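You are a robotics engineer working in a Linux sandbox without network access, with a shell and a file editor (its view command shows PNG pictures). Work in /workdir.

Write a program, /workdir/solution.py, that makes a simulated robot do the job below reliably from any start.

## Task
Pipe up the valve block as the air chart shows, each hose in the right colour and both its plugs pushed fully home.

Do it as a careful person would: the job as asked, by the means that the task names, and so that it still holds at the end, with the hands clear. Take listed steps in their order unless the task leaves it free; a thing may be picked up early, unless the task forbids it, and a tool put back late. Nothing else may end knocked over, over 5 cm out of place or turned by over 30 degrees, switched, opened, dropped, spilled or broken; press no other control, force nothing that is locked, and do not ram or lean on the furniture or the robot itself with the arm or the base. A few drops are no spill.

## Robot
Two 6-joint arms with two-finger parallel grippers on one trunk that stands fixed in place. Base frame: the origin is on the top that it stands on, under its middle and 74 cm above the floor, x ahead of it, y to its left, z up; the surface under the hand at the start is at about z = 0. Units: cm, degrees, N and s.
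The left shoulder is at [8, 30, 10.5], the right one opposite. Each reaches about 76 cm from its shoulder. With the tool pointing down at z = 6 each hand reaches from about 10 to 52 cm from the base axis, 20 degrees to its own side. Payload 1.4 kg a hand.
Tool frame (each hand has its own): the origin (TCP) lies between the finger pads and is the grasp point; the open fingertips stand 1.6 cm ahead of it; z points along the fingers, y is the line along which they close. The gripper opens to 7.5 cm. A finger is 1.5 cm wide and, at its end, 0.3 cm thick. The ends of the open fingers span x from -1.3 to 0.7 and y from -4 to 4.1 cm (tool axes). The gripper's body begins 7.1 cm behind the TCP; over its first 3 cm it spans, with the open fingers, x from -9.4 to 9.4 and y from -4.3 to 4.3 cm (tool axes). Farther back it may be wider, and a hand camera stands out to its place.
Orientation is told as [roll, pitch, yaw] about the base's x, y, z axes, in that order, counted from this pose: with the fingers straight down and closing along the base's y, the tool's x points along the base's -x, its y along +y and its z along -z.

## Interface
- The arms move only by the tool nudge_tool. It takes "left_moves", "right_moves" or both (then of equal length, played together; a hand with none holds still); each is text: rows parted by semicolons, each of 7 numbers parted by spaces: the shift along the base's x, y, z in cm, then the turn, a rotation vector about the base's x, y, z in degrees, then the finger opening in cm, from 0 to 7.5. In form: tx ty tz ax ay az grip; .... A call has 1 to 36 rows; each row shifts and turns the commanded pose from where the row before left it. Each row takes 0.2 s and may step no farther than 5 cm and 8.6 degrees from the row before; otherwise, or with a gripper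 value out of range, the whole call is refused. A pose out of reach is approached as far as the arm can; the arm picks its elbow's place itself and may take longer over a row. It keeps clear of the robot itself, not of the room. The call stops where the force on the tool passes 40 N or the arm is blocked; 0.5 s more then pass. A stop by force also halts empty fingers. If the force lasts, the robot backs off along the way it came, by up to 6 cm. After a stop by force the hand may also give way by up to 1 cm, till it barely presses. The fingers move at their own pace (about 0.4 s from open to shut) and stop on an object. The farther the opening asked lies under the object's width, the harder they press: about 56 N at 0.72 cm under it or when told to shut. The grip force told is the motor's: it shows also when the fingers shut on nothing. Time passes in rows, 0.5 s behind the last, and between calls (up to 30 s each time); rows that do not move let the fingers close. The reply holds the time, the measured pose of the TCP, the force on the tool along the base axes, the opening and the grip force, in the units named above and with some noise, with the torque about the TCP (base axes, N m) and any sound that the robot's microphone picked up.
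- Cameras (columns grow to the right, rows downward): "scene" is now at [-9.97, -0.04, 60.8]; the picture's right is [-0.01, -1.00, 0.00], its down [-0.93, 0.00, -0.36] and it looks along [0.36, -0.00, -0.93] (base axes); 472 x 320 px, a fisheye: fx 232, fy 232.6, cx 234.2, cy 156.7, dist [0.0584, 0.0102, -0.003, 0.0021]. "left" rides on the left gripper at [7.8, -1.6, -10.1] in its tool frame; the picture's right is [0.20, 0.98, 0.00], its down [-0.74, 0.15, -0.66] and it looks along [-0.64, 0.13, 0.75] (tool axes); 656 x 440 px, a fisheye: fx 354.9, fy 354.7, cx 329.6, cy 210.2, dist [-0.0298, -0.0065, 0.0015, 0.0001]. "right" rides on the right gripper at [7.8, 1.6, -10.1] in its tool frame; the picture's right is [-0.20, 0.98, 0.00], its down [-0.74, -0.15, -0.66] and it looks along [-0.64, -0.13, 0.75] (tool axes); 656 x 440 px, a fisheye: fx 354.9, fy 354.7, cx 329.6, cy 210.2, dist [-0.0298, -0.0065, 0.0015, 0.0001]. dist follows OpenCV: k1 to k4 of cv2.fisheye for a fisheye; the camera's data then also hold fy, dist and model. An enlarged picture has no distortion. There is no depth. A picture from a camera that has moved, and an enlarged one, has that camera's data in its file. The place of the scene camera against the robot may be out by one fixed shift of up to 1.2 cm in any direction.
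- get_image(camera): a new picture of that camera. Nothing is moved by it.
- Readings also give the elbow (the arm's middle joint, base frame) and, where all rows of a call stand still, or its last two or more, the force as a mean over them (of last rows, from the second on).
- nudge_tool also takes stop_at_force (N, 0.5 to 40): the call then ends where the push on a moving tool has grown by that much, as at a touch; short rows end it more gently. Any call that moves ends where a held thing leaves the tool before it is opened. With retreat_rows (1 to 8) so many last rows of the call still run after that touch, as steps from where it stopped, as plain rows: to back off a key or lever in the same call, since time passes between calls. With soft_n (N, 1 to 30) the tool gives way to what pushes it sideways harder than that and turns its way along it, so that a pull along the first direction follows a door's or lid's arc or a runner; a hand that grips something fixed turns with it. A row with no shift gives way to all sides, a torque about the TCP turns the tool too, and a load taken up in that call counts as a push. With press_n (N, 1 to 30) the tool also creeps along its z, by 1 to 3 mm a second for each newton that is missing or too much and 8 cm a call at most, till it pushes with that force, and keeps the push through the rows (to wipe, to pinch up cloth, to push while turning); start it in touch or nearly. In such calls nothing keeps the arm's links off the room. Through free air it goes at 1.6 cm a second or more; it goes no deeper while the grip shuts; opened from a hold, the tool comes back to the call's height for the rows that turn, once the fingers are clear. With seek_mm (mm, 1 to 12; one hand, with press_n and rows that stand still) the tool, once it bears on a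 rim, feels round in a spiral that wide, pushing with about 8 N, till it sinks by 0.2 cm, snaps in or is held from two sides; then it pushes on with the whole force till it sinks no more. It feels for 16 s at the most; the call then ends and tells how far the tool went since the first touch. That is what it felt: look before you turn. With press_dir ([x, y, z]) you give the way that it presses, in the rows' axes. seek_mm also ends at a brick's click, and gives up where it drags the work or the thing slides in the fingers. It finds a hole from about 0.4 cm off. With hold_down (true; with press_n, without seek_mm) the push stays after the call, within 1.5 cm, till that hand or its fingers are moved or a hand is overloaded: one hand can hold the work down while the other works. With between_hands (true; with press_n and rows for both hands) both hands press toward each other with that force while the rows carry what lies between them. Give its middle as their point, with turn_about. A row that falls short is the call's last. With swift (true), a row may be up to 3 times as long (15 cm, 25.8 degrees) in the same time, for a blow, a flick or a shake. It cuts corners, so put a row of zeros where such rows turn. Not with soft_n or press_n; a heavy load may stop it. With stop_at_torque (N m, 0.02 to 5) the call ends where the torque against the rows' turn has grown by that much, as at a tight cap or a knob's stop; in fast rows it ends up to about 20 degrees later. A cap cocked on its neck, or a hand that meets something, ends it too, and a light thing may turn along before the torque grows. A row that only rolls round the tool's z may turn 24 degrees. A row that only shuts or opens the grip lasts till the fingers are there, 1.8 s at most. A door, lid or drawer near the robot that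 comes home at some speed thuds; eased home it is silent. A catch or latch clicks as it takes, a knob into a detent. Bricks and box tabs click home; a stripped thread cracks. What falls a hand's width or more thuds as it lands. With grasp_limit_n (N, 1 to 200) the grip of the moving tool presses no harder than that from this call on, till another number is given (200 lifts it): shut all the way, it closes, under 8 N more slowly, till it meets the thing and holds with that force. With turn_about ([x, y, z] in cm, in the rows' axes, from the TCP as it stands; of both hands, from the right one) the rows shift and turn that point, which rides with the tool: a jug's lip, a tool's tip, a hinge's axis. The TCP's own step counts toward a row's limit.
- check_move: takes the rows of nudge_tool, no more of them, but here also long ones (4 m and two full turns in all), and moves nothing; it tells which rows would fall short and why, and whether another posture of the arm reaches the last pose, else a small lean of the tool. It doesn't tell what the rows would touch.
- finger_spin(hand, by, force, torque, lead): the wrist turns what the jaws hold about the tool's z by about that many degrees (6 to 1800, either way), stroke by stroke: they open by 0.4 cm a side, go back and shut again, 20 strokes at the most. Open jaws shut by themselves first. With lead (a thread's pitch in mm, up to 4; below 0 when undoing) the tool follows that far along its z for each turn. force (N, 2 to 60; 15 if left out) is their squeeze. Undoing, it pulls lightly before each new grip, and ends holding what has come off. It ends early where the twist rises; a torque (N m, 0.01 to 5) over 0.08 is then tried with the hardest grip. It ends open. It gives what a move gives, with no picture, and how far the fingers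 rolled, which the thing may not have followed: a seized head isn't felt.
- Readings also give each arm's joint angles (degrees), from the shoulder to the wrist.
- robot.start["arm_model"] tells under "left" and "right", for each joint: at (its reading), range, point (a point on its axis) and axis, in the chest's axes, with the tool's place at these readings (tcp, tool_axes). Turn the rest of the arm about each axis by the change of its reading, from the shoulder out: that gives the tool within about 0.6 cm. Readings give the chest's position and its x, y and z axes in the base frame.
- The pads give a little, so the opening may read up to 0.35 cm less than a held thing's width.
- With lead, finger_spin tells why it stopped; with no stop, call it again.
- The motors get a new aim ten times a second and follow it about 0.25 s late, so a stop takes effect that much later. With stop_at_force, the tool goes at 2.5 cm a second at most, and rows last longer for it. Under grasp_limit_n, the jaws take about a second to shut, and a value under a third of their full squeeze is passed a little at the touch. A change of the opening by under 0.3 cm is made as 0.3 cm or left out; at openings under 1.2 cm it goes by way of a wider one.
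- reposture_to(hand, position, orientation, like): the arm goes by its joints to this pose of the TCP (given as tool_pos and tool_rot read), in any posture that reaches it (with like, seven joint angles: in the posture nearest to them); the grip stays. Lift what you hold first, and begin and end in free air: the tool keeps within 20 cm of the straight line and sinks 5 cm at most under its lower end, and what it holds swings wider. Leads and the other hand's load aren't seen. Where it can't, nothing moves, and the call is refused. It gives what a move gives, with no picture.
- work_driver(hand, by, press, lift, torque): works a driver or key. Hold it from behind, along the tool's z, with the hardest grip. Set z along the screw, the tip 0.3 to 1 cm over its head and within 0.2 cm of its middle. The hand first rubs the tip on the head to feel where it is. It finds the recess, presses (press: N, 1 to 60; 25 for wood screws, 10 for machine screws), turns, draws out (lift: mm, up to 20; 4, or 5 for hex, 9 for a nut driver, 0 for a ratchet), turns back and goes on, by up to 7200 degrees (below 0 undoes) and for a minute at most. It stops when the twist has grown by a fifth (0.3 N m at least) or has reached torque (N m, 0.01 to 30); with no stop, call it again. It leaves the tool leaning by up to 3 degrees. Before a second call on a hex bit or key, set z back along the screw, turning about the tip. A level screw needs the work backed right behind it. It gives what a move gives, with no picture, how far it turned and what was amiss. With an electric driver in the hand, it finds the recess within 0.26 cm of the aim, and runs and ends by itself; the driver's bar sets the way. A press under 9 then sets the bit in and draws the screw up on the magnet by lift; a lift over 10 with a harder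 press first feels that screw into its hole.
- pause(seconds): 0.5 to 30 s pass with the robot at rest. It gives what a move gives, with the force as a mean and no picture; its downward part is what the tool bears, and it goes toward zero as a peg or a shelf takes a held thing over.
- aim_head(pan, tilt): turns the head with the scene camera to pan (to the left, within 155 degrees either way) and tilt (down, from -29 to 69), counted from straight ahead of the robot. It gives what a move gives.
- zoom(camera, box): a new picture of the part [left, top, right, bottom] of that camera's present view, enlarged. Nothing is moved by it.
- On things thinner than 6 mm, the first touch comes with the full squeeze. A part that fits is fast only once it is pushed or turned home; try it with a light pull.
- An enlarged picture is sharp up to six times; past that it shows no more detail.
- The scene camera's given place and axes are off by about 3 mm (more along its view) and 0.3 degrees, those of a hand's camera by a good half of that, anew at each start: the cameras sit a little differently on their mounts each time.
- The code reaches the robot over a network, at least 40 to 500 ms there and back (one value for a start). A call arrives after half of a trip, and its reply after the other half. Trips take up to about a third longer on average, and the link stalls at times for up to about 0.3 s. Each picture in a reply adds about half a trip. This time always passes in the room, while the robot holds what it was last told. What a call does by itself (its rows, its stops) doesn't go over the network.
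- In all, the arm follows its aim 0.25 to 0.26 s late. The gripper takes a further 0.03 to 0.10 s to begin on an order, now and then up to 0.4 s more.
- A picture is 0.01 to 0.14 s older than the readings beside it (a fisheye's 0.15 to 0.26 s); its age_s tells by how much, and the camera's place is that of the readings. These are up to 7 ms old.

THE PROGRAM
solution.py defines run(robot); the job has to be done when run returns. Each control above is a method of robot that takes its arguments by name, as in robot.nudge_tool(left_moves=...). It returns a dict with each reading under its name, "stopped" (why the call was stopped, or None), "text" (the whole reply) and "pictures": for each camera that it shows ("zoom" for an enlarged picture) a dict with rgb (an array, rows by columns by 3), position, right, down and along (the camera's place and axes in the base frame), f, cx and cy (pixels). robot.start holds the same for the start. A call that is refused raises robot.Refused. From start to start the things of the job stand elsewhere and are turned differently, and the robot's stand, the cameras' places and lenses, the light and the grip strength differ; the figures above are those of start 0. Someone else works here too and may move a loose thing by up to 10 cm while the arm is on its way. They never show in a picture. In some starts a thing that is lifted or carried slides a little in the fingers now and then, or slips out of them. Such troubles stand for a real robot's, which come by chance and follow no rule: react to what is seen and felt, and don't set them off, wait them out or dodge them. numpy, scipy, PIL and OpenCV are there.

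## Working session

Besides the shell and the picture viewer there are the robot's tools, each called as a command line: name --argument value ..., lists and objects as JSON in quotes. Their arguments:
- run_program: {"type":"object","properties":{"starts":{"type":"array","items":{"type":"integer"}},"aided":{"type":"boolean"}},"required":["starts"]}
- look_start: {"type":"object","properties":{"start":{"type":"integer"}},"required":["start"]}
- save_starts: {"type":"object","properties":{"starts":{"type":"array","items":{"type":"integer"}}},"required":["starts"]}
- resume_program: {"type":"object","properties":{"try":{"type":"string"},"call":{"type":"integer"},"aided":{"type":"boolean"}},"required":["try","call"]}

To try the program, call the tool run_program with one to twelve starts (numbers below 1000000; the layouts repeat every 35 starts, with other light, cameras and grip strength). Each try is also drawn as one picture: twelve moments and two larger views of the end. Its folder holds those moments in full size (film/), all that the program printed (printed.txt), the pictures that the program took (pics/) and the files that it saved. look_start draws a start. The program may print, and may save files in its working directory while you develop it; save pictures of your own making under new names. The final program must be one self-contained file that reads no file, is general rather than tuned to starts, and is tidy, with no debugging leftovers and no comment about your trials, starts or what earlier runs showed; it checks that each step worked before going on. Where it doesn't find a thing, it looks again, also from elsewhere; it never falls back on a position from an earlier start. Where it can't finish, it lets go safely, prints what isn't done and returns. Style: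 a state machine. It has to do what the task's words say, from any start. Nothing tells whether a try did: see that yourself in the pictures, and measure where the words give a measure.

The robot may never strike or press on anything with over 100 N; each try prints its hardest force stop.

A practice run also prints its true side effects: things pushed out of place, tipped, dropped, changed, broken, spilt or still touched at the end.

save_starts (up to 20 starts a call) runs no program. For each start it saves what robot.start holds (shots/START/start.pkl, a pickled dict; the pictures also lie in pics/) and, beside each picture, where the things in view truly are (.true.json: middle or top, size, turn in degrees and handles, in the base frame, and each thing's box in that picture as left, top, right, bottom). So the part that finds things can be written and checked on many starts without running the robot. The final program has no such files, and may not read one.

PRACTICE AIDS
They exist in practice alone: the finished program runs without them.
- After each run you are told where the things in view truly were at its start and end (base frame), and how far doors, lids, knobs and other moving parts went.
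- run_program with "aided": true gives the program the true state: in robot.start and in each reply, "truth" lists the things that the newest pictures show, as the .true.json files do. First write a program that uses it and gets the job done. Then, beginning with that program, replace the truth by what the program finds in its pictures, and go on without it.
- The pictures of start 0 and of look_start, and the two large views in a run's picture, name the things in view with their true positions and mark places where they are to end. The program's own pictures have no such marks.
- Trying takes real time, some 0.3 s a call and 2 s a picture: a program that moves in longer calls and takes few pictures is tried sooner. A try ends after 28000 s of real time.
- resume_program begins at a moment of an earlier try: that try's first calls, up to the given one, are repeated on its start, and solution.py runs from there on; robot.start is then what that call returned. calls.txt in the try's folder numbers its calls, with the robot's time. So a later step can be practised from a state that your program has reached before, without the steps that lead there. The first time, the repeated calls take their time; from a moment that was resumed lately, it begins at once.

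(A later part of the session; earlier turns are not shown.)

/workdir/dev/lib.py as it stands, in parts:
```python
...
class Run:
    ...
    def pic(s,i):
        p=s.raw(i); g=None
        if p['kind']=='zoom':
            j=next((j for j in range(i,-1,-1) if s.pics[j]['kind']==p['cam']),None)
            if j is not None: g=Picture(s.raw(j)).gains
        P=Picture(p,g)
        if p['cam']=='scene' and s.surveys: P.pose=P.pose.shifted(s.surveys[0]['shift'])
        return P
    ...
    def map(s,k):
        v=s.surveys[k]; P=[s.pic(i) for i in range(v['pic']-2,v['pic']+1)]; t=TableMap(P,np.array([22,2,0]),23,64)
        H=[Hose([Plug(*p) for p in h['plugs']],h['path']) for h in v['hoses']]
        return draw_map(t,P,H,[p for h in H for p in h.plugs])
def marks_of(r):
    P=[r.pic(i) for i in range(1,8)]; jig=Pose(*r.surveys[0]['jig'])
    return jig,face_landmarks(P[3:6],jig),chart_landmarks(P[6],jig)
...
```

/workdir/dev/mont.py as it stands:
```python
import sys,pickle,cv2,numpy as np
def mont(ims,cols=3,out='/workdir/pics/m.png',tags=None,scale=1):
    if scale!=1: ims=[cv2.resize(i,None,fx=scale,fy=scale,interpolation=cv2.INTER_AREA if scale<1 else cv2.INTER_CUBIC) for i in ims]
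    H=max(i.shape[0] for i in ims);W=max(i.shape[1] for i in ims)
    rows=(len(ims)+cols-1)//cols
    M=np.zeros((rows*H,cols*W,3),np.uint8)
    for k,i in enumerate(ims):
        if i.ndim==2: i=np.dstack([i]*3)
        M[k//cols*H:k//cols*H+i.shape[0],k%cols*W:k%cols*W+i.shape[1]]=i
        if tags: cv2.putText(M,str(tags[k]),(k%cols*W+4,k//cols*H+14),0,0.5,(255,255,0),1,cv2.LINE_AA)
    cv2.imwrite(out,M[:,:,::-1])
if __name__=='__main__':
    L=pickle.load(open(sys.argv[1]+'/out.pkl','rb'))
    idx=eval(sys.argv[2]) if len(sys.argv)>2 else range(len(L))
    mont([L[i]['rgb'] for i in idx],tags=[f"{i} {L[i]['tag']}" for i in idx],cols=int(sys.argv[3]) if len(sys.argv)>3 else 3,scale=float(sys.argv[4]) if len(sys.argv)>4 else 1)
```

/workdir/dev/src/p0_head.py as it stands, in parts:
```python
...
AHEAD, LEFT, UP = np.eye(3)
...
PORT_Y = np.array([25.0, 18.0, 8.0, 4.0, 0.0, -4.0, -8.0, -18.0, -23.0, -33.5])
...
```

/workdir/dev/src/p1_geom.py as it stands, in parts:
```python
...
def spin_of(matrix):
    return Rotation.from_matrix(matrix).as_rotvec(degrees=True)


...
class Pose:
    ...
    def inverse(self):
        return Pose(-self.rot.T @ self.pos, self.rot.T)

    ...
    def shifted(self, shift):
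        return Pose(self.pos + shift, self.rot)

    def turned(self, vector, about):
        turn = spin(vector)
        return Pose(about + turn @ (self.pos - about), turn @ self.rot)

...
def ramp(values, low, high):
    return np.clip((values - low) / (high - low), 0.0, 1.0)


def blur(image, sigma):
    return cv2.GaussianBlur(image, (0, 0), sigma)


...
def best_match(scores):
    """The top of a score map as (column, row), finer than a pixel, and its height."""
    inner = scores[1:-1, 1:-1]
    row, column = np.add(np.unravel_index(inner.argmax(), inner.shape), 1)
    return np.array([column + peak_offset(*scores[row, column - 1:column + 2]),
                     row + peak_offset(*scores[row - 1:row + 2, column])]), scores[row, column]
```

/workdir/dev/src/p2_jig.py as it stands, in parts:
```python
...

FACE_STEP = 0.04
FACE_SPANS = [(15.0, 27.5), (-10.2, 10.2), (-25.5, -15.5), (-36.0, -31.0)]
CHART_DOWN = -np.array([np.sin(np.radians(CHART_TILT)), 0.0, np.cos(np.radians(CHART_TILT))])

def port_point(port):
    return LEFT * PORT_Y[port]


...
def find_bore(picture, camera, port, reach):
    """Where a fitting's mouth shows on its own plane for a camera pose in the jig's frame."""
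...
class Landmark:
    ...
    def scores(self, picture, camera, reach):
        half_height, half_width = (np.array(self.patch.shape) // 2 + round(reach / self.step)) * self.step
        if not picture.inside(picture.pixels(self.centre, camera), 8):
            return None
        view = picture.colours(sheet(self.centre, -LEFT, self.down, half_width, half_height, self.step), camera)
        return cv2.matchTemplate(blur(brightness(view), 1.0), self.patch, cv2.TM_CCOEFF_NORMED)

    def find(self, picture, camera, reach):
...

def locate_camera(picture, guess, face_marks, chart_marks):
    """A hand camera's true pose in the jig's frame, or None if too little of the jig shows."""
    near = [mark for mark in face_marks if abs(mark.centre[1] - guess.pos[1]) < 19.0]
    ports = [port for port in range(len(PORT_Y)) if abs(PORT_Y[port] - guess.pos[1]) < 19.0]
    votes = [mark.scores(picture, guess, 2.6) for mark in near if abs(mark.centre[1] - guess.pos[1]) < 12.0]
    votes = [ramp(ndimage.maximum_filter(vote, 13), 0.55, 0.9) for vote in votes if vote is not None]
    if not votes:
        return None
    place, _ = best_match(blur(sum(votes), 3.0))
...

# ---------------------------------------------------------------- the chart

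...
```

View /workdir/pics/m.png

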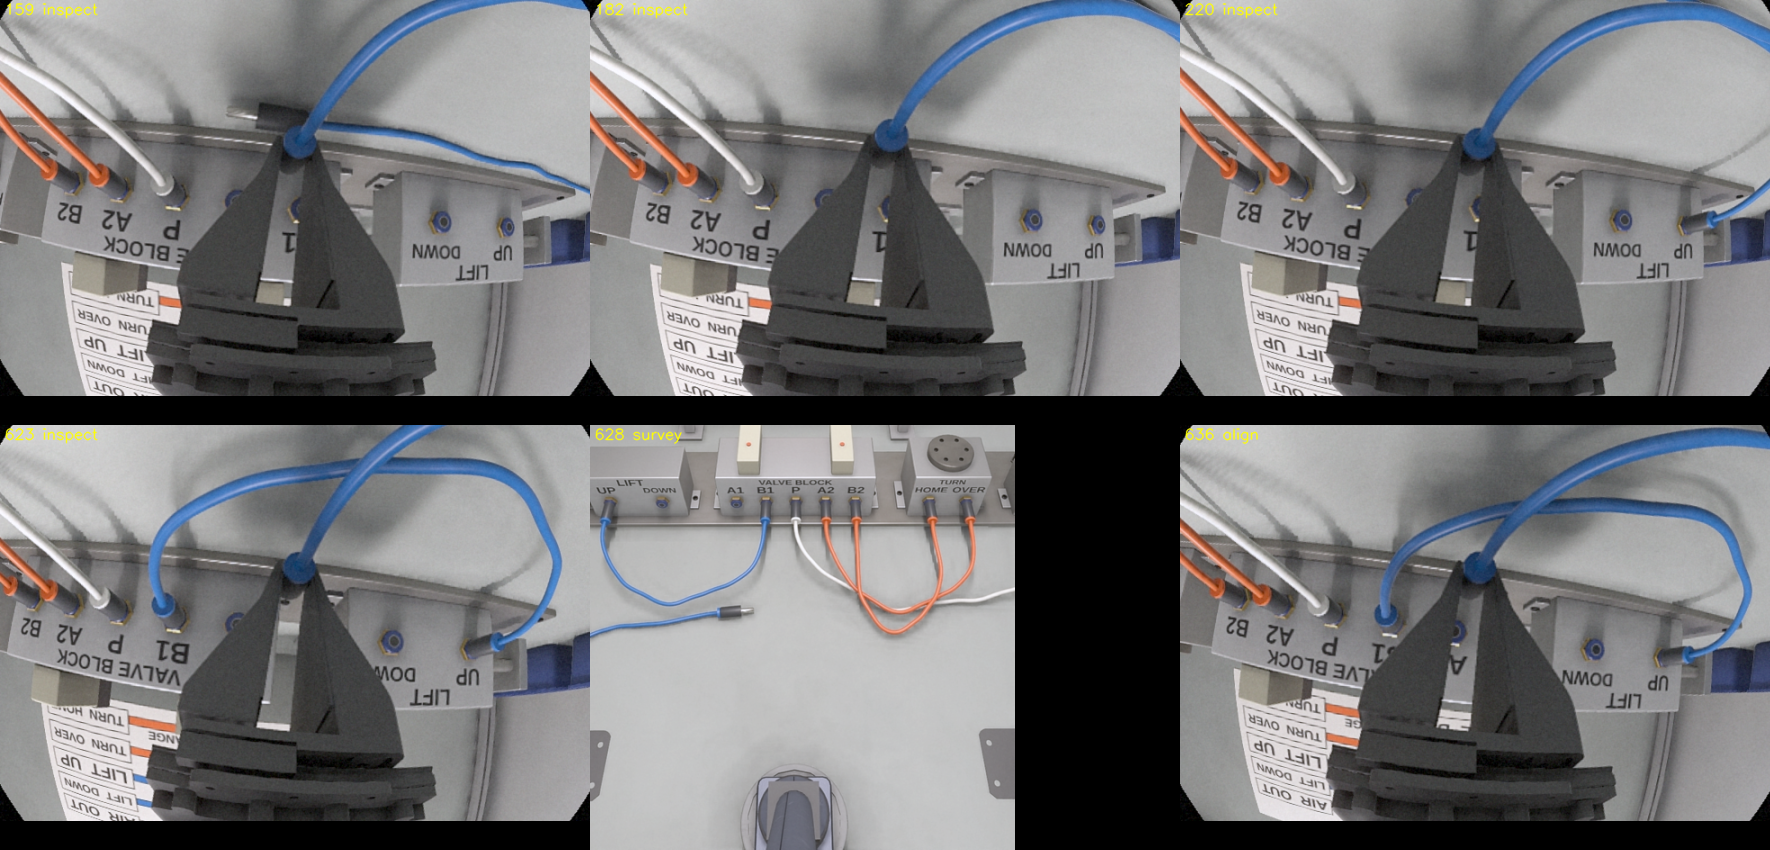

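```bash
cd /workdir/dev; nproc; python - <<'E'
import re
s=open('src/p2_jig.py').read()
a=s.index('def locate_camera'); b=s.index('# ---------------------------------------------------------------- the chart')
new='''def camera_guesses(picture, guess, face_marks):
    """Shifts of a guessed camera pose that bring much of the lettering into place, best first."""
    votes = [mark.scores(picture, guess, SEARCH_REACH) for mark in face_marks if abs(mark.centre[1] - guess.pos[1]) < 14.0]
    votes = blur(sum(ramp(ndimage.maximum_filter(vote, 17), 0.55, 0.9) for vote in votes if vote is not None), 4.0)
    for _ in range(4):
        place, _ = best_match(votes)
        cv2.circle(votes, place.astype(int).tolist(), round(1.2 / FACE_STEP), 0.0, -1)
        shift = (place - (len(votes) - 1) / 2) * FACE_STEP
        yield guess.shifted(shift[0] * LEFT + shift[1] * UP)


def fit_camera(picture, guess, face_marks, chart_marks):
    """A hand camera's true pose in the jig's frame, and how many marks on the block bear it out."""
    near = [mark for mark in face_marks if abs(mark.centre[1] - guess.pos[1]) < 19.0]
    ports = [port for port in range(len(PORT_Y)) if abs(PORT_Y[port] - guess.pos[1]) < 19.0]
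    camera, pivot, values = guess, guess.place([0.0, 0.0, 14.0]), np.zeros(6)

    def pose(v):
        return guess.turned(v[3:], pivot).shifted(v[:3])

    for face_reach, chart_reach in ((0.9, None), (0.6, 2.5), (0.2, 0.6)):
        found = [(mark.centre, *mark.find(picture, camera, face_reach), 0.75) for mark in near]
        found += [(port_point(port), *find_bore(picture, camera, port, face_reach), 0.55) for port in ports]
        on_face = sum(score > needed for _, _, score, needed in found)
        if chart_reach:
            found += [(mark.centre, *mark.find(picture, camera, chart_reach), 0.75) for mark in chart_marks]
        if on_face < 3:
            return guess, 0
        points, seen = np.array([(point, seen) for point, seen, score, needed in found if score > needed]).swapaxes(0, 1)
        pixels = picture.pixels(seen, camera)

        def misfit(v):
            return np.concatenate([(picture.pixels(points, pose(v)) - pixels).ravel(), v[:3] / 4.0, v[3:] / 12.0])

        for scale in (3.0, 0.7):
            values = least_squares(misfit, values, loss="cauchy", f_scale=scale).x
        camera = pose(values)
    good = points[:on_face][np.linalg.norm(picture.pixels(points, camera) - pixels, axis=1)[:on_face] < 1.2]
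    return camera, len(good) if len(good) and np.ptp(good[:, 1]) > 3.5 else 0


'''
s=s[:a]+new+s[b:]
s=s.replace('FACE_STEP = 0.04\n','FACE_STEP = 0.04\nSEARCH_REACH = 6.0\n')
open('/tmp/p2_new.py','w').write(s)
E
cp -r src src_016; cp /tmp/p2_new.py src/p2_jig.py
cat > t25.py <<'E'
from lib import *
from multiprocessing import Pool
cv2.setNumThreads(1)
def one(name):
    r=Run(name); jig,fm,cm=marks_of(r); out=[]
    first=[i for i,p in enumerate(r.pics) if p['tag']=='inspect' and r.pics[i-1]['tag']=='take_plug']
    for i in first[:14]:
        P=r.pic(i); g=jig.inverse()@P.pose; t=time.time()
        res=[fit_camera(P,c,fm,cm) for c in camera_guesses(P,g,fm)]
        cam,n=max(res,key=lambda x:x[1]); pv=g.place([0,0,14.]); d=cam@g.inverse()
        others=[m for c,m in res if np.linalg.norm(c.pos-cam.pos)>1]
        out.append('%s %d %s y%.0f n %s other %d shift %s rot %s %.1fs'%(name,i,r.pics[i]['cam'],g.pos[1],[m for c,m in res],max(others+[0]),d.place(pv)-pv,spin_of(d.rot),time.time()-t))
    return out
with Pool(4) as p:
    for o in p.map(one,[d[14:] for d in sorted(glob.glob('/workdir/runs/'+sys.argv[1]))]): print('\n'.join(o))
E
time python t25.py '016*'
```

```text
2
016_start1 15 left y2 n [30, 6, 5, 0] other 6 shift [ 0.82 -0.24 -0.06] rot [-0.72  0.22 -1.55] 2.2s
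016_start1 43 left y24 n [19, 17, 0, 0] other 0 shift [ 0.93 -0.2   0.38] rot [-0.57 -1.42 -1.85] 1.2s
016_start1 63 left y6 n [42, 6, 40, 0] other 6 shift [ 0.68 -0.35  0.02] rot [-0.75  0.05 -1.9 ] 2.2s
016_start1 89 left y16 n [18, 0, 0, 0] other 0 shift [ 0.85 -0.21  0.22] rot [-0.78 -0.73 -1.67] 1.4s
016_start1 109 right y-2 n [28, 4, 0, 0] other 4 shift [0.12 0.98 0.91] rot [ 1.11 -3.75  0.92] 2.2s
016_start1 135 right y-21 n [32, 4, 0, 0] other 4 shift [0.39 0.35 1.09] rot [-0.46 -4.38  0.75] 1.8s
016_start1 156 right y-16 n [33, 4, 4, 33] other 4 shift [0.39 0.47 1.06] rot [ 0.18 -4.34  0.51] 2.7s
016_start1 189 right y-6 n [37, 0, 4, 0] other 4 shift [0.1  0.93 0.96] rot [ 0.99 -3.86  1.09] 2.4s
016_start1 211 right y2 n [26, 0, 0, 0] other 0 shift [-0.01  1.13  0.85] rot [ 1.29 -3.66  1.2 ] 1.6s
016_start1 244 right y-31 n [19, 0, 0, 0] other 0 shift [ 0.46 -0.24  1.04] rot [-2.33 -3.95  0.61] 1.2s
016_start10 16 left y2 n [31, 5, 4, 0] other 5 shift [-0.43  0.84  0.64] rot [-2.38 -2.66  0.82] 2.1s
016_start10 38 left y23 n [18, 0, 0, 0] other 0 shift [-0.38  1.86  0.68] rot [ 1.1  -2.67  0.97] 0.8s
016_start10 59 left y6 n [43, 6, 43, 5] other 6 shift [-0.36  1.03  0.71] rot [-2.03 -2.91  0.85] 2.5s
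016_start10 79 left y16 n [19, 0, 0, 0] other 0 shift [-0.33  1.53  0.75] rot [-0.09 -3.14  1.01] 1.6s
016_start10 104 right y-2 n [23, 6, 0, 0] other 6 shift [ 0.03  1.04 -0.52] rot [-0.78  1.11  0.82] 1.9s
016_start10 125 left y-25 n [18, 19, 0, 0] other 0 shift [-1.1   0.31  0.39] rot [-3.11 -1.6   0.27] 1.5s
016_start10 145 right y-17 n [32, 0, 5, 0] other 5 shift [-0.15  1.21 -0.25] rot [-0.38  0.8   1.15] 2.0s
016_start10 174 right y-6 n [32, 3, 0, 0] other 3 shift [-0.11  1.14 -0.44] rot [-0.66  1.04  1.07] 2.2s
016_start10 208 left y-2 n [23, 0, 4, 0] other 4 shift [-0.51  0.73  0.65] rot [-2.6  -2.52  0.76] 1.9s
016_start10 227 right y-32 n [18, 0, 0, 0] other 0 shift [-0.09  1.37  0.01] rot [ 0.13 -0.03  1.42] 1.0s
016_start11 16 left y7 n [41, 40, 7, 0] other 7 shift [ 1.27  0.34 -0.63] rot [ 3.92  0.71 -0.85] 2.6s
016_start11 48 left y17 n [17, 3, 0, 0] other 3 shift [ 0.98  0.21 -0.63] rot [ 3.43  1.31 -0.59] 1.4s
016_start11 68 right y-3 n [28, 5, 5, 0] other 5 shift [0.24 0.49 0.08] rot [ 1.71 -1.44  0.77] 1.9s
016_start11 89 right y-21 n [30, 3, 0, 29] other 3 shift [0.59 0.18 0.51] rot [ 0.8  -2.78  1.02] 1.9s
016_start11 112 right y-7 n [40, 4, 3, 0] other 4 shift [0.19 0.56 0.17] rot [ 1.73 -1.64  1.12] 2.3s
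016_start11 180 right y-32 n [19, 0, 0, 0] other 0 shift [ 0.75 -0.34  0.53] rot [-0.8  -3.04  0.93] 1.0s
016_start11 199 right y2 n [24, 5, 0, 0] other 5 shift [0.08 0.65 0.04] rot [ 1.7  -1.36  1.05] 1.6s
016_start11 232 right y-16 n [25, 0, 4, 0] other 4 shift [0.44 0.33 0.36] rot [ 1.23 -2.36  1.02] 1.9s
016_start11 254 left y3 n [24, 0, 0, 0] other 0 shift [ 1.27  0.29 -0.61] rot [ 4.03  0.51 -1.09] 2.1s
016_start11 283 left y23 n [15, 0, 0, 0] other 0 shift [ 0.71 -0.1  -0.72] rot [ 2.72  1.83 -0.8 ] 1.1s
016_start12 15 right y-6 n [41, 39, 6, 6] other 6 shift [ 1.44  0.26 -0.73] rot [-1.51  2.66  0.45] 2.7s
016_start12 43 right y-16 n [31, 0, 5, 28] other 5 shift [ 1.28  0.56 -0.71] rot [-0.43  2.79  0.49] 2.4s
016_start12 61 right y-21 n [28, 27, 0, 25] other 0 shift [ 1.21  0.88 -0.66] rot [0.41 2.7  0.56] 2.3s
016_start12 81 right y-2 n [28, 0, 4, 0] other 4 shift [ 1.44  0.23 -0.78] rot [-1.78  2.59  0.54] 1.8s
016_start12 104 right y2 n [26, 24, 4, 0] other 4 shift [ 1.43  0.17 -0.82] rot [-2.07  2.52  0.54] 2.1s
016_start12 140 right y-32 n [18, 0, 18, 0] other 0 shift [ 1.33  1.54 -0.6 ] rot [2.24 2.05 0.54] 1.2s
016_start12 159 left y3 n [33, 4, 0, 31] other 4 shift [ 1.35  2.53 -0.97] rot [ 2.39  3.04 -0.49] 2.2s
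016_start12 170 left y16 n [15, 0, 0, 0] other 0 shift [ 0.97  2.07 -0.91] rot [ 0.72  3.37 -0.45] 1.4s
016_start12 182 left y2 n [33, 4, 31, 0] other 4 shift [ 1.4   2.64 -0.97] rot [ 2.37  3.08 -0.33] 2.2s
016_start12 194 left y23 n [16, 5, 0, 0] other 5 shift [ 0.83  1.56 -0.86] rot [-0.58  3.23 -0.61] 1.1s
016_start12 220 left y2 n [32, 4, 0, 31] other 4 shift [ 1.32  2.51 -0.95] rot [ 2.36  3.05 -0.57] 2.2s
016_start12 231 left y2 n [32, 5, 31, 0] other 5 shift [ 1.27  2.56 -0.98] rot [ 2.48  3.18 -0.54] 2.1s
016_start12 249 left y2 n [32, 3, 0, 31] other 3 shift [ 1.32  2.54 -0.99] rot [ 2.38  3.07 -0.57] 2.2s
016_start12 260 left y2 n [32, 3, 0, 0] other 3 shift [ 1.33  2.5  -0.97] rot [ 2.36  3.07 -0.56] 1.9s
016_start13 15 right y-16 n [34, 4, 4, 0] other 4 shift [-0.    1.31  0.68] rot [ 0.33 -2.84  0.29] 2.3s
016_start13 35 left y-10 n [35, 35, 35, 0] other 0 shift [ 1.52  2.89 -1.51] rot [ 6.14  2.02 -0.73] 2.3s
016_start13 55 right y2 n [27, 4, 0, 0] other 4 shift [-0.23  1.7   0.36] rot [ 0.82 -2.36  0.72] 1.7s
016_start13 74 right y-32 n [20, 0, 0, 0] other 0 shift [0.06 0.69 0.73] rot [-1.21 -2.94  0.  ] 1.1s
016_start13 101 left y2 n [33, 6, 0, 32] other 6 shift [ 1.18  2.59 -1.5 ] rot [ 5.34  2.91 -0.83] 2.1s
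016_start13 142 left y23 n [15, 0, 0, 0] other 0 shift [ 0.37  1.2  -1.8 ] rot [ 1.4   5.19 -0.67] 1.0s
016_start13 168 left y16 n [15, 0, 15, 0] other 0 shift [ 0.63  1.95 -1.69] rot [ 3.2   4.5  -0.59] 1.6s
016_start13 203 left y6 n [38, 38, 13, 5] other 5 shift [ 1.03  2.42 -1.53] rot [ 4.99  3.28 -0.88] 2.6s
016_start13 223 right y-2 n [23, 0, 0, 0] other 0 shift [-0.23  1.66  0.42] rot [ 0.78 -2.36  0.73] 1.4s
016_start13 263 right y-22 n [27, 4, 0, 0] other 4 shift [0.06 1.22 0.79] rot [ 0.   -3.07  0.36] 1.7s
016_start3 15 left y3 n [32, 7, 5, 0] other 7 shift [ 1.    0.81 -0.89] rot [3.6  1.01 0.91] 2.2s
016_start3 39 left y24 n [16, 15, 0, 0] other 0 shift [ 0.18 -0.15 -1.05] rot [1.39 2.61 0.95] 1.1s
016_start3 59 right y-2 n [28, 6, 0, 2] other 6 shift [ 0.38 -0.74 -0.11] rot [-4.41 -1.16  1.72] 2.6s
016_start3 83 right y-21 n [31, 31, 0, 0] other 0 shift [ 0.06 -0.61 -0.13] rot [-3.64  0.66  1.2 ] 2.0s
016_start3 103 right y-6 n [40, 40, 0, 6] other 6 shift [ 0.26 -0.62 -0.06] rot [-4.41 -0.87  1.83] 2.7s
016_start3 146 right y-16 n [30, 4, 0, 30] other 4 shift [ 0.13 -0.65 -0.12] rot [-4.04  0.05  1.43] 2.5s
016_start3 166 left y17 n [18, 0, 0, 0] other 0 shift [ 0.48  0.22 -0.87] rot [2.42 1.92 0.84] 1.6s
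016_start3 203 left y6 n [37, 37, 5, 5] other 5 shift [ 0.76  0.58 -0.88] rot [3.35 1.2  0.67] 2.5s
016_start3 238 left y-1 n [22, 4, 3, 0] other 4 shift [ 1.09  0.88 -0.92] rot [3.82 0.74 0.99] 2.1s
016_start3 281 right y-32 n [19, 0, 0, 0] other 0 shift [-0.17 -0.19 -0.36] rot [-2.38  1.71  1.06] 0.9s
016_start4 16 right y-2 n [32, 8, 5, 0] other 8 shift [ 0.15 -0.41  0.42] rot [-0.97 -2.54  0.83] 2.6s
016_start4 58 right y-21 n [32, 3, 0, 0] other 3 shift [ 0.18 -0.69  0.51] rot [-1.7  -2.3   0.57] 1.5s
016_start4 77 left y3 n [29, 5, 4, 0] other 5 shift [ 0.02 -1.31  0.43] rot [-0.7  -2.1  -1.03] 2.3s
016_start4 96 left y23 n [18, 0, 0, 0] other 0 shift [ 0.34 -0.74  0.69] rot [ 0.41 -2.85 -0.66] 0.8s
016_start4 115 right y-16 n [31, 3, 5, 0] other 5 shift [ 0.22 -0.66  0.51] rot [-1.42 -2.47  0.5 ] 2.3s
016_start4 135 right y-6 n [41, 4, 7, 0] other 7 shift [ 0.12 -0.38  0.47] rot [-1.   -2.54  0.88] 2.2s
016_start4 154 left y17 n [25, 4, 2, 0] other 4 shift [ 0.26 -1.02  0.63] rot [-0.16 -2.68 -0.72] 1.9s
016_start4 183 left y7 n [34, 5, 0, 0] other 5 shift [ 0.02 -1.36  0.51] rot [-0.63 -2.25 -1.16] 1.9s
016_start4 205 right y2 n [24, 3, 0, 0] other 3 shift [-0.   -0.28  0.35] rot [-0.89 -2.54  1.08] 2.2s
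016_start4 224 right y-32 n [17, 0, 0, 0] other 0 shift [ 0.13 -0.96  0.41] rot [-2.34 -1.61  0.38] 1.0s
016_start5 16 right y-3 n [35, 37, 4, 0] other 4 shift [ 1.47 -1.38  0.11] rot [-2.34 -1.71 -2.35] 2.2s
016_start5 39 right y-21 n [22, 21, 0, 0] other 0 shift [ 1.03 -1.25 -0.35] rot [-1.74  0.91 -3.32] 1.6s
016_start5 60 right y1 n [26, 25, 5, 0] other 5 shift [ 1.44 -1.28  0.17] rot [-2.32 -2.11 -2.05] 2.1s
016_start5 81 right y-32 n [18, 0, 0, 0] other 0 shift [ 0.71 -0.65 -0.67] rot [-0.29  2.64 -3.3 ] 1.1s
016_start5 101 left y3 n [27, 4, 0, 0] other 4 shift [ 1.61  0.14 -0.45] rot [1.4  0.7  0.64] 2.3s
016_start5 120 left y23 n [18, 3, 0, 0] other 3 shift [ 1.1  -0.63 -0.49] rot [-0.16  1.37  0.6 ] 1.4s
016_start5 139 left y7 n [36, 34, 4, 0] other 4 shift [ 1.43 -0.03 -0.47] rot [1.25 0.79 0.42] 2.4s
016_start5 159 left y17 n [15, 0, 0, 0] other 0 shift [ 1.29 -0.15 -0.49] rot [0.59 1.16 0.84] 1.4s
016_start5 179 right y-6 n [40, 40, 4, 40] other 4 shift [ 1.37 -1.31  0.09] rot [-2.32 -1.4  -2.33] 2.5s
016_start5 214 right y-16 n [24, 0, 24, 0] other 0 shift [ 1.15 -1.3  -0.13] rot [-2.1  -0.08 -2.93] 1.8s
016_start6 16 right y-2 n [29, 0, 8, 0] other 8 shift [-0.28 -0.08 -0.24] rot [-3.   -1.02  2.73] 1.9s
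016_start6 35 right y-21 n [30, 31, 3, 0] other 3 shift [-0.51  0.14 -0.24] rot [-2.57 -0.62  2.8 ] 2.1s
016_start6 54 right y-6 n [40, 41, 6, 0] other 6 shift [-0.43  0.03 -0.22] rot [-2.95 -0.94  3.01] 2.6s
016_start6 91 right y-16 n [32, 4, 6, 32] other 6 shift [-0.46  0.08 -0.21] rot [-2.74 -0.77  2.83] 2.7s
016_start6 120 left y2 n [30, 5, 4, 0] other 5 shift [ 0.07  1.72 -0.94] rot [1.4  2.08 1.21] 2.5s
016_start6 139 left y23 n [14, 14, 0, 0] other 0 shift [-0.56  0.8  -1.12] rot [-1.04  2.68  1.26] 1.1s
016_start6 160 right y2 n [25, 5, 0, 0] other 5 shift [-0.43 -0.02 -0.36] rot [-3.14 -1.08  3.02] 2.6s
016_start6 208 right y-32 n [20, 0, 0, 0] other 0 shift [-0.48  0.24 -0.25] rot [-2.09 -0.49  2.57] 1.1s
016_start6 231 left y16 n [17, 0, 0, 0] other 0 shift [-0.44  1.25 -1.11] rot [0.15 2.61 1.28] 1.5s
016_start6 268 left y6 n [36, 5, 0, 0] other 5 shift [-0.08  1.58 -0.99] rot [1.15 2.21 0.96] 2.1s
016_start7 15 left y6 n [42, 7, 0, 6] other 7 shift [-0.2   0.74  0.26] rot [ 0.33 -1.69 -0.31] 2.4s
016_start7 34 left y16 n [20, 3, 3, 0] other 3 shift [-0.17  0.9   0.34] rot [ 0.54 -1.75 -0.04] 1.8s
016_start7 53 right y-6 n [41, 6, 5, 15] other 15 shift [ 0.47 -0.11 -0.74] rot [-0.91  1.85 -0.91] 2.8s
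016_start7 72 right y-16 n [29, 5, 4, 10] other 10 shift [ 0.38 -0.03 -0.72] rot [-0.29  1.96 -1.13] 2.6s
016_start7 108 right y-3 n [25, 6, 4, 0] other 6 shift [ 0.53 -0.2  -0.83] rot [-1.09  1.78 -1.05] 2.3s
016_start7 127 right y-21 n [27, 4, 27, 3] other 4 shift [ 0.25  0.23 -0.71] rot [ 0.17  2.01 -0.95] 2.2s
016_start7 147 left y23 n [13, 0, 0, 0] other 0 shift [-0.22  0.96  0.35] rot [ 0.76 -1.62 -0.19] 1.0s
016_start7 175 left y2 n [26, 3, 4, 0] other 4 shift [-0.3   0.61  0.19] rot [ 0.32 -1.72 -0.55] 2.1s
016_start7 205 left y-2 n [21, 4, 0, 0] other 4 shift [-0.27  0.67  0.15] rot [ 0.27 -1.71 -0.29] 1.5s
016_start7 239 right y-32 n [19, 0, 0, 0] other 0 shift [ 0.16  0.76 -0.64] rot [ 1.53  1.88 -0.78] 0.8s
016_start8 15 left y16 n [21, 0, 0, 0] other 0 shift [-0.48 -0.01 -0.78] rot [-0.24  1.43  3.12] 1.8s
016_start8 36 left y6 n [42, 7, 0, 42] other 7 shift [-0.19  0.42 -0.59] rot [0.9  0.43 2.69] 2.5s
016_start8 58 right y-7 n [41, 42, 4, 0] other 4 shift [-1.74  1.19  0.79] rot [ 4.   -2.57 -1.73] 2.6s
016_start8 78 left y-19 n [33, 4, 0, 0] other 4 shift [ 0.17  0.56 -0.35] rot [ 1.61 -1.33  1.8 ] 1.7s
016_start8 97 left y-1 n [25, 3, 4, 0] other 4 shift [ 0.02  0.56 -0.4 ] rot [ 1.29 -0.35  2.45] 2.4s
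016_start8 127 right y-32 n [18, 0, 0, 0] other 0 shift [-1.    0.53  1.19] rot [ 2.8  -3.66 -2.19] 1.1s
016_start8 158 left y-25 n [14, 0, 0, 0] other 0 shift [ 0.23  0.54 -0.37] rot [ 1.66 -1.48  1.78] 1.4s
016_start8 178 right y-2 n [25, 0, 0, 3] other 3 shift [-1.79  1.18  0.68] rot [ 4.07 -2.53 -1.77] 2.3s
016_start8 212 left y23 n [18, 5, 0, 0] other 5 shift [-0.56 -0.45 -0.84] rot [-1.2   1.84  2.85] 1.6s
016_start8 240 left y2 n [28, 0, 0, 0] other 0 shift [-0.09  0.51 -0.54] rot [1.14 0.02 2.53] 1.2s
016_start9 16 left y6 n [40, 5, 0, 0] other 5 shift [ 0.53  0.56 -0.86] rot [0.38 2.21 3.14] 2.1s
016_start9 40 left y17 n [17, 0, 0, 0] other 0 shift [ 0.21  0.13 -0.91] rot [-0.99  2.82  3.38] 1.7s
016_start9 60 left y24 n [13, 6, 0, 0] other 6 shift [ 0.12 -0.42 -0.9 ] rot [-2.33  3.04  3.38] 1.1s
016_start9 94 left y2 n [30, 6, 5, 0] other 6 shift [ 0.58  0.57 -0.84] rot [0.76 1.9  2.97] 2.5s
016_start9 113 right y-21 n [33, 0, 0, 0] other 0 shift [-0.08 -0.14  0.06] rot [-0.98 -0.72  0.44] 1.7s
016_start9 139 right y-2 n [27, 5, 0, 0] other 5 shift [-0.2  -0.09 -0.1 ] rot [-1.22 -0.97  0.83] 1.1s
016_start9 173 right y-16 n [30, 4, 5, 0] other 5 shift [-0.04 -0.17  0.05] rot [-1.06 -0.79  0.46] 1.1s
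016_start9 208 right y-6 n [39, 4, 4, 0] other 4 shift [-0.17 -0.08 -0.01] rot [-1.2  -0.89  0.85] 1.1s
016_start9 229 left y-1 n [24, 4, 0, 4] other 4 shift [ 0.73  0.77 -0.86] rot [0.99 1.62 3.2 ] 1.1s
016_start9 256 right y-32 n [18, 0, 0, 0] other 0 shift [-0.1  -0.01  0.04] rot [-0.65 -0.35  0.49] 0.5s
real	1m3.806s
user	1m56.581s
sys	0m4.689s
```

```bash
cd /workdir/dev; cat > t26.py <<'E'
from lib import *
from multiprocessing import Pool
cv2.setNumThreads(1)
def one(name):
    r=Run(name); jig,fm,cm=marks_of(r); out=[]; drift=None
    for i,p in enumerate(r.pics[:290]):
        if p['tag'] not in('inspect','align','push','regrip'):
            if drift is not None: out.append('%s %s'%(name[4:],ns))
            drift=None; continue
        if p['kind']=='zoom': continue
        P=r.pic(i)
        if drift is None:
            g=jig.inverse()@P.pose; cam,n=max((fit_camera(P,c,fm,cm) for c in camera_guesses(P,g,fm)),key=lambda x:x[1]); ns='y%.0f %d:'%(cam.pos[1],n)
        else:
            g=drift@P.pose; cam,n=fit_camera(P,g,fm,cm); pv=g.place([0,0,14.]); ns+=' %d(%.1f)'%(n,np.linalg.norm((cam@g.inverse()).place(pv)-pv))
        drift=cam@P.pose.inverse()
    return out
with Pool(2) as p:
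    for o in p.map(one,['016_start%d'%k for k in (7,9,13,11)]): print('\n'.join(o))
E
time python t26.py
```

```text
start7 y7 42: 39(0.0) 41(0.1) 41(0.1) 41(0.0) 42(0.0) 42(0.3) 43(0.3)
start7 y17 20: 21(0.1) 23(0.1) 22(0.1) 21(0.0) 21(0.0) 20(0.3) 19(0.3)
start7 y-6 41: 38(0.2) 42(0.3) 42(0.1) 42(0.0) 42(0.0) 42(0.3) 42(0.3)
start7 y-16 29: 29(0.1) 31(0.2) 31(0.0) 32(0.0) 30(0.0) 30(0.0) 30(0.0) 30(0.1) 30(0.0) 31(0.0) 31(0.4) 31(0.3) 30(0.2) 30(0.1) 30(0.1) 31(0.1) 31(0.1) 30(0.1) 30(0.0) 31(0.0) 30(0.3) 30(0.4)
start7 y-2 25: 23(0.2) 27(0.4) 27(0.1) 27(0.0) 26(0.0) 28(0.3) 27(0.3)
start7 y-21 27: 26(0.1) 28(0.2) 27(0.1) 27(0.0) 25(0.0) 26(0.1) 24(0.4) 23(0.4)
start7 y24 13: 14(0.0) 15(0.1) 13(0.1) 14(0.0) 14(0.0) 14(0.1) 15(0.3) 15(0.3)
start7 y3 26: 25(0.0) 27(0.1) 28(0.1) 27(0.1) 27(0.0) 27(0.0) 27(0.0) 28(0.1) 28(0.3) 28(0.3) 27(0.1) 25(0.0) 27(0.1) 26(0.0) 27(0.1) 27(0.3) 29(0.3)
start7 y-1 21: 20(0.1) 24(0.0) 24(0.0) 23(0.0) 23(0.0) 25(0.0) 22(0.3) 21(0.2)
start7 y-31 19: 18(0.1) 17(0.1) 17(0.1) 17(0.1) 17(0.0) 18(0.3) 18(0.4)
start9 y6 40: 38(0.1) 43(0.3) 43(0.1) 43(0.1) 43(0.0) 43(0.1) 43(0.0) 43(0.0) 43(0.1) 43(0.1) 43(0.4) 44(0.4)
start9 y16 17: 19(0.1) 22(0.4) 19(0.1) 21(0.1) 21(0.0) 20(0.3) 19(0.4)
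start9 y22 13: 14(0.3) 15(0.2) 18(0.3) 15(0.2) 15(0.1) 16(0.3) 16(0.3)
start9 y2 30: 27(0.3) 30(0.4) 30(0.0) 29(0.1) 29(0.0) 30(0.3) 30(0.3)
start9 y-22 33: 30(0.0) 33(0.1) 32(0.0) 31(0.0) 29(0.3) 28(0.2)
start9 y-3 27: 26(0.0) 29(0.1) 28(0.0) 27(0.0) 28(0.0) 29(0.3) 29(0.3) 28(0.1) 26(0.1) 29(0.2) 28(0.1) 27(0.0) 29(0.0) 27(0.1) 27(0.0) 27(0.1) 28(0.1) 28(0.0) 29(0.3) 30(0.2)
start9 y-17 30: 28(0.0) 32(0.1) 31(0.0) 31(0.0) 32(0.1) 31(0.3) 31(0.2) 31(0.2) 30(0.1) 30(0.1) 30(0.0) 30(0.1) 32(0.1) 30(0.3) 29(0.2)
start9 y-6 39: 37(0.0) 40(0.1) 41(0.0) 40(0.1) 40(0.1) 41(0.1) 40(0.1) 41(0.3) 41(0.3)
start9 y-1 24: 20(0.2) 25(0.4) 26(0.1) 25(0.0) 25(0.1) 24(0.1) 25(0.4) 22(0.3)
start9 y-32 18: 20(0.0) 20(0.1) 18(0.0) 18(0.1) 19(0.1) 18(0.1) 18(0.0) 18(0.0) 18(0.1) 18(0.0) 20(0.3) 19(0.3)
start13 y-15 34: 32(0.0) 35(0.1) 31(0.1) 34(0.0) 34(0.0) 34(0.3) 33(0.3)
start13 y-7 35: 32(0.2) 35(0.3) 36(0.1) 36(0.1) 37(0.0) 39(0.5) 40(0.3)
start13 y3 27: 22(0.1) 28(0.1) 29(0.1) 26(0.0) 26(0.0) 27(0.3) 26(0.2)
start13 y-31 20: 20(0.1) 20(0.2) 18(0.1) 18(0.1) 18(0.1) 18(0.0) 20(0.3) 20(0.3)
start13 y5 33: 27(0.3) 30(0.3) 31(0.1) 29(0.1) 31(0.0) 31(0.0) 31(0.4) 31(0.3) 30(0.4) 27(0.1) 31(0.3) 31(0.1) 30(0.0) 31(0.0) 30(0.1) 30(0.1) 30(0.0) 30(0.1) 30(0.4) 31(0.3)
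start13 y24 15: 15(0.3) 20(0.1) 19(0.1) 18(0.1) 18(0.0) 18(0.3) 18(0.3)
start13 y18 15: 17(0.2) 22(0.2) 17(0.1) 18(0.1) 18(0.1) 20(0.0) 18(0.4) 18(0.4)
start13 y9 38: 36(0.2) 38(0.2) 40(0.1) 40(0.0) 40(0.0) 39(0.0) 40(0.4) 41(0.3)
start13 y-1 23: 23(0.1) 25(0.1) 25(0.0) 25(0.0) 23(0.0) 25(0.2) 25(0.2)
start13 y-20 27: 25(0.1) 28(0.1) 26(0.1) 26(0.0) 26(0.0) 24(0.3) 23(0.3)
start11 y7 41: 37(0.1) 41(0.1) 42(0.1) 42(0.0) 42(0.1) 42(0.0) 42(0.1) 42(0.1) 42(0.4) 42(0.3) 42(0.2) 36(0.1) 40(0.2) 42(0.1) 42(0.0) 42(0.0) 42(0.0) 42(0.3) 42(0.2)
start11 y17 17: 19(0.1) 22(0.1) 22(0.0) 20(0.0) 20(0.0) 20(0.1) 19(0.3) 19(0.3)
start11 y-2 28: 26(0.2) 28(0.1) 27(0.1) 28(0.0) 29(0.1) 29(0.1) 27(0.0) 29(0.2) 31(0.2)
start11 y-22 30: 29(0.2) 30(0.1) 27(0.1) 27(0.0) 28(0.1) 27(0.1) 28(0.1) 28(0.1) 27(0.0) 26(0.3) 24(0.2)
start11 y-6 40: 38(0.1) 41(0.1) 41(0.1) 42(0.1) 41(0.0) 42(0.3) 41(0.3)
start11 y-32 19: 20(0.1) 19(0.1) 18(0.1) 18(0.0) 18(0.0) 19(0.3) 19(0.2)
start11 y2 24: 22(0.1) 22(0.1) 23(0.0) 23(0.0) 25(0.0) 22(0.3) 24(0.2)
start11 y-16 25: 26(0.1) 27(0.2) 26(0.1) 26(0.0) 25(0.0) 25(0.0) 27(0.0) 26(0.3) 27(0.2)
start11 y3 24: 24(0.2) 27(0.2) 26(0.0) 26(0.0) 25(0.0) 24(0.0) 24(0.0) 25(0.0) 24(0.3) 25(0.3)
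real	0m54.013s
user	1m42.486s
sys	0m1.852s
```

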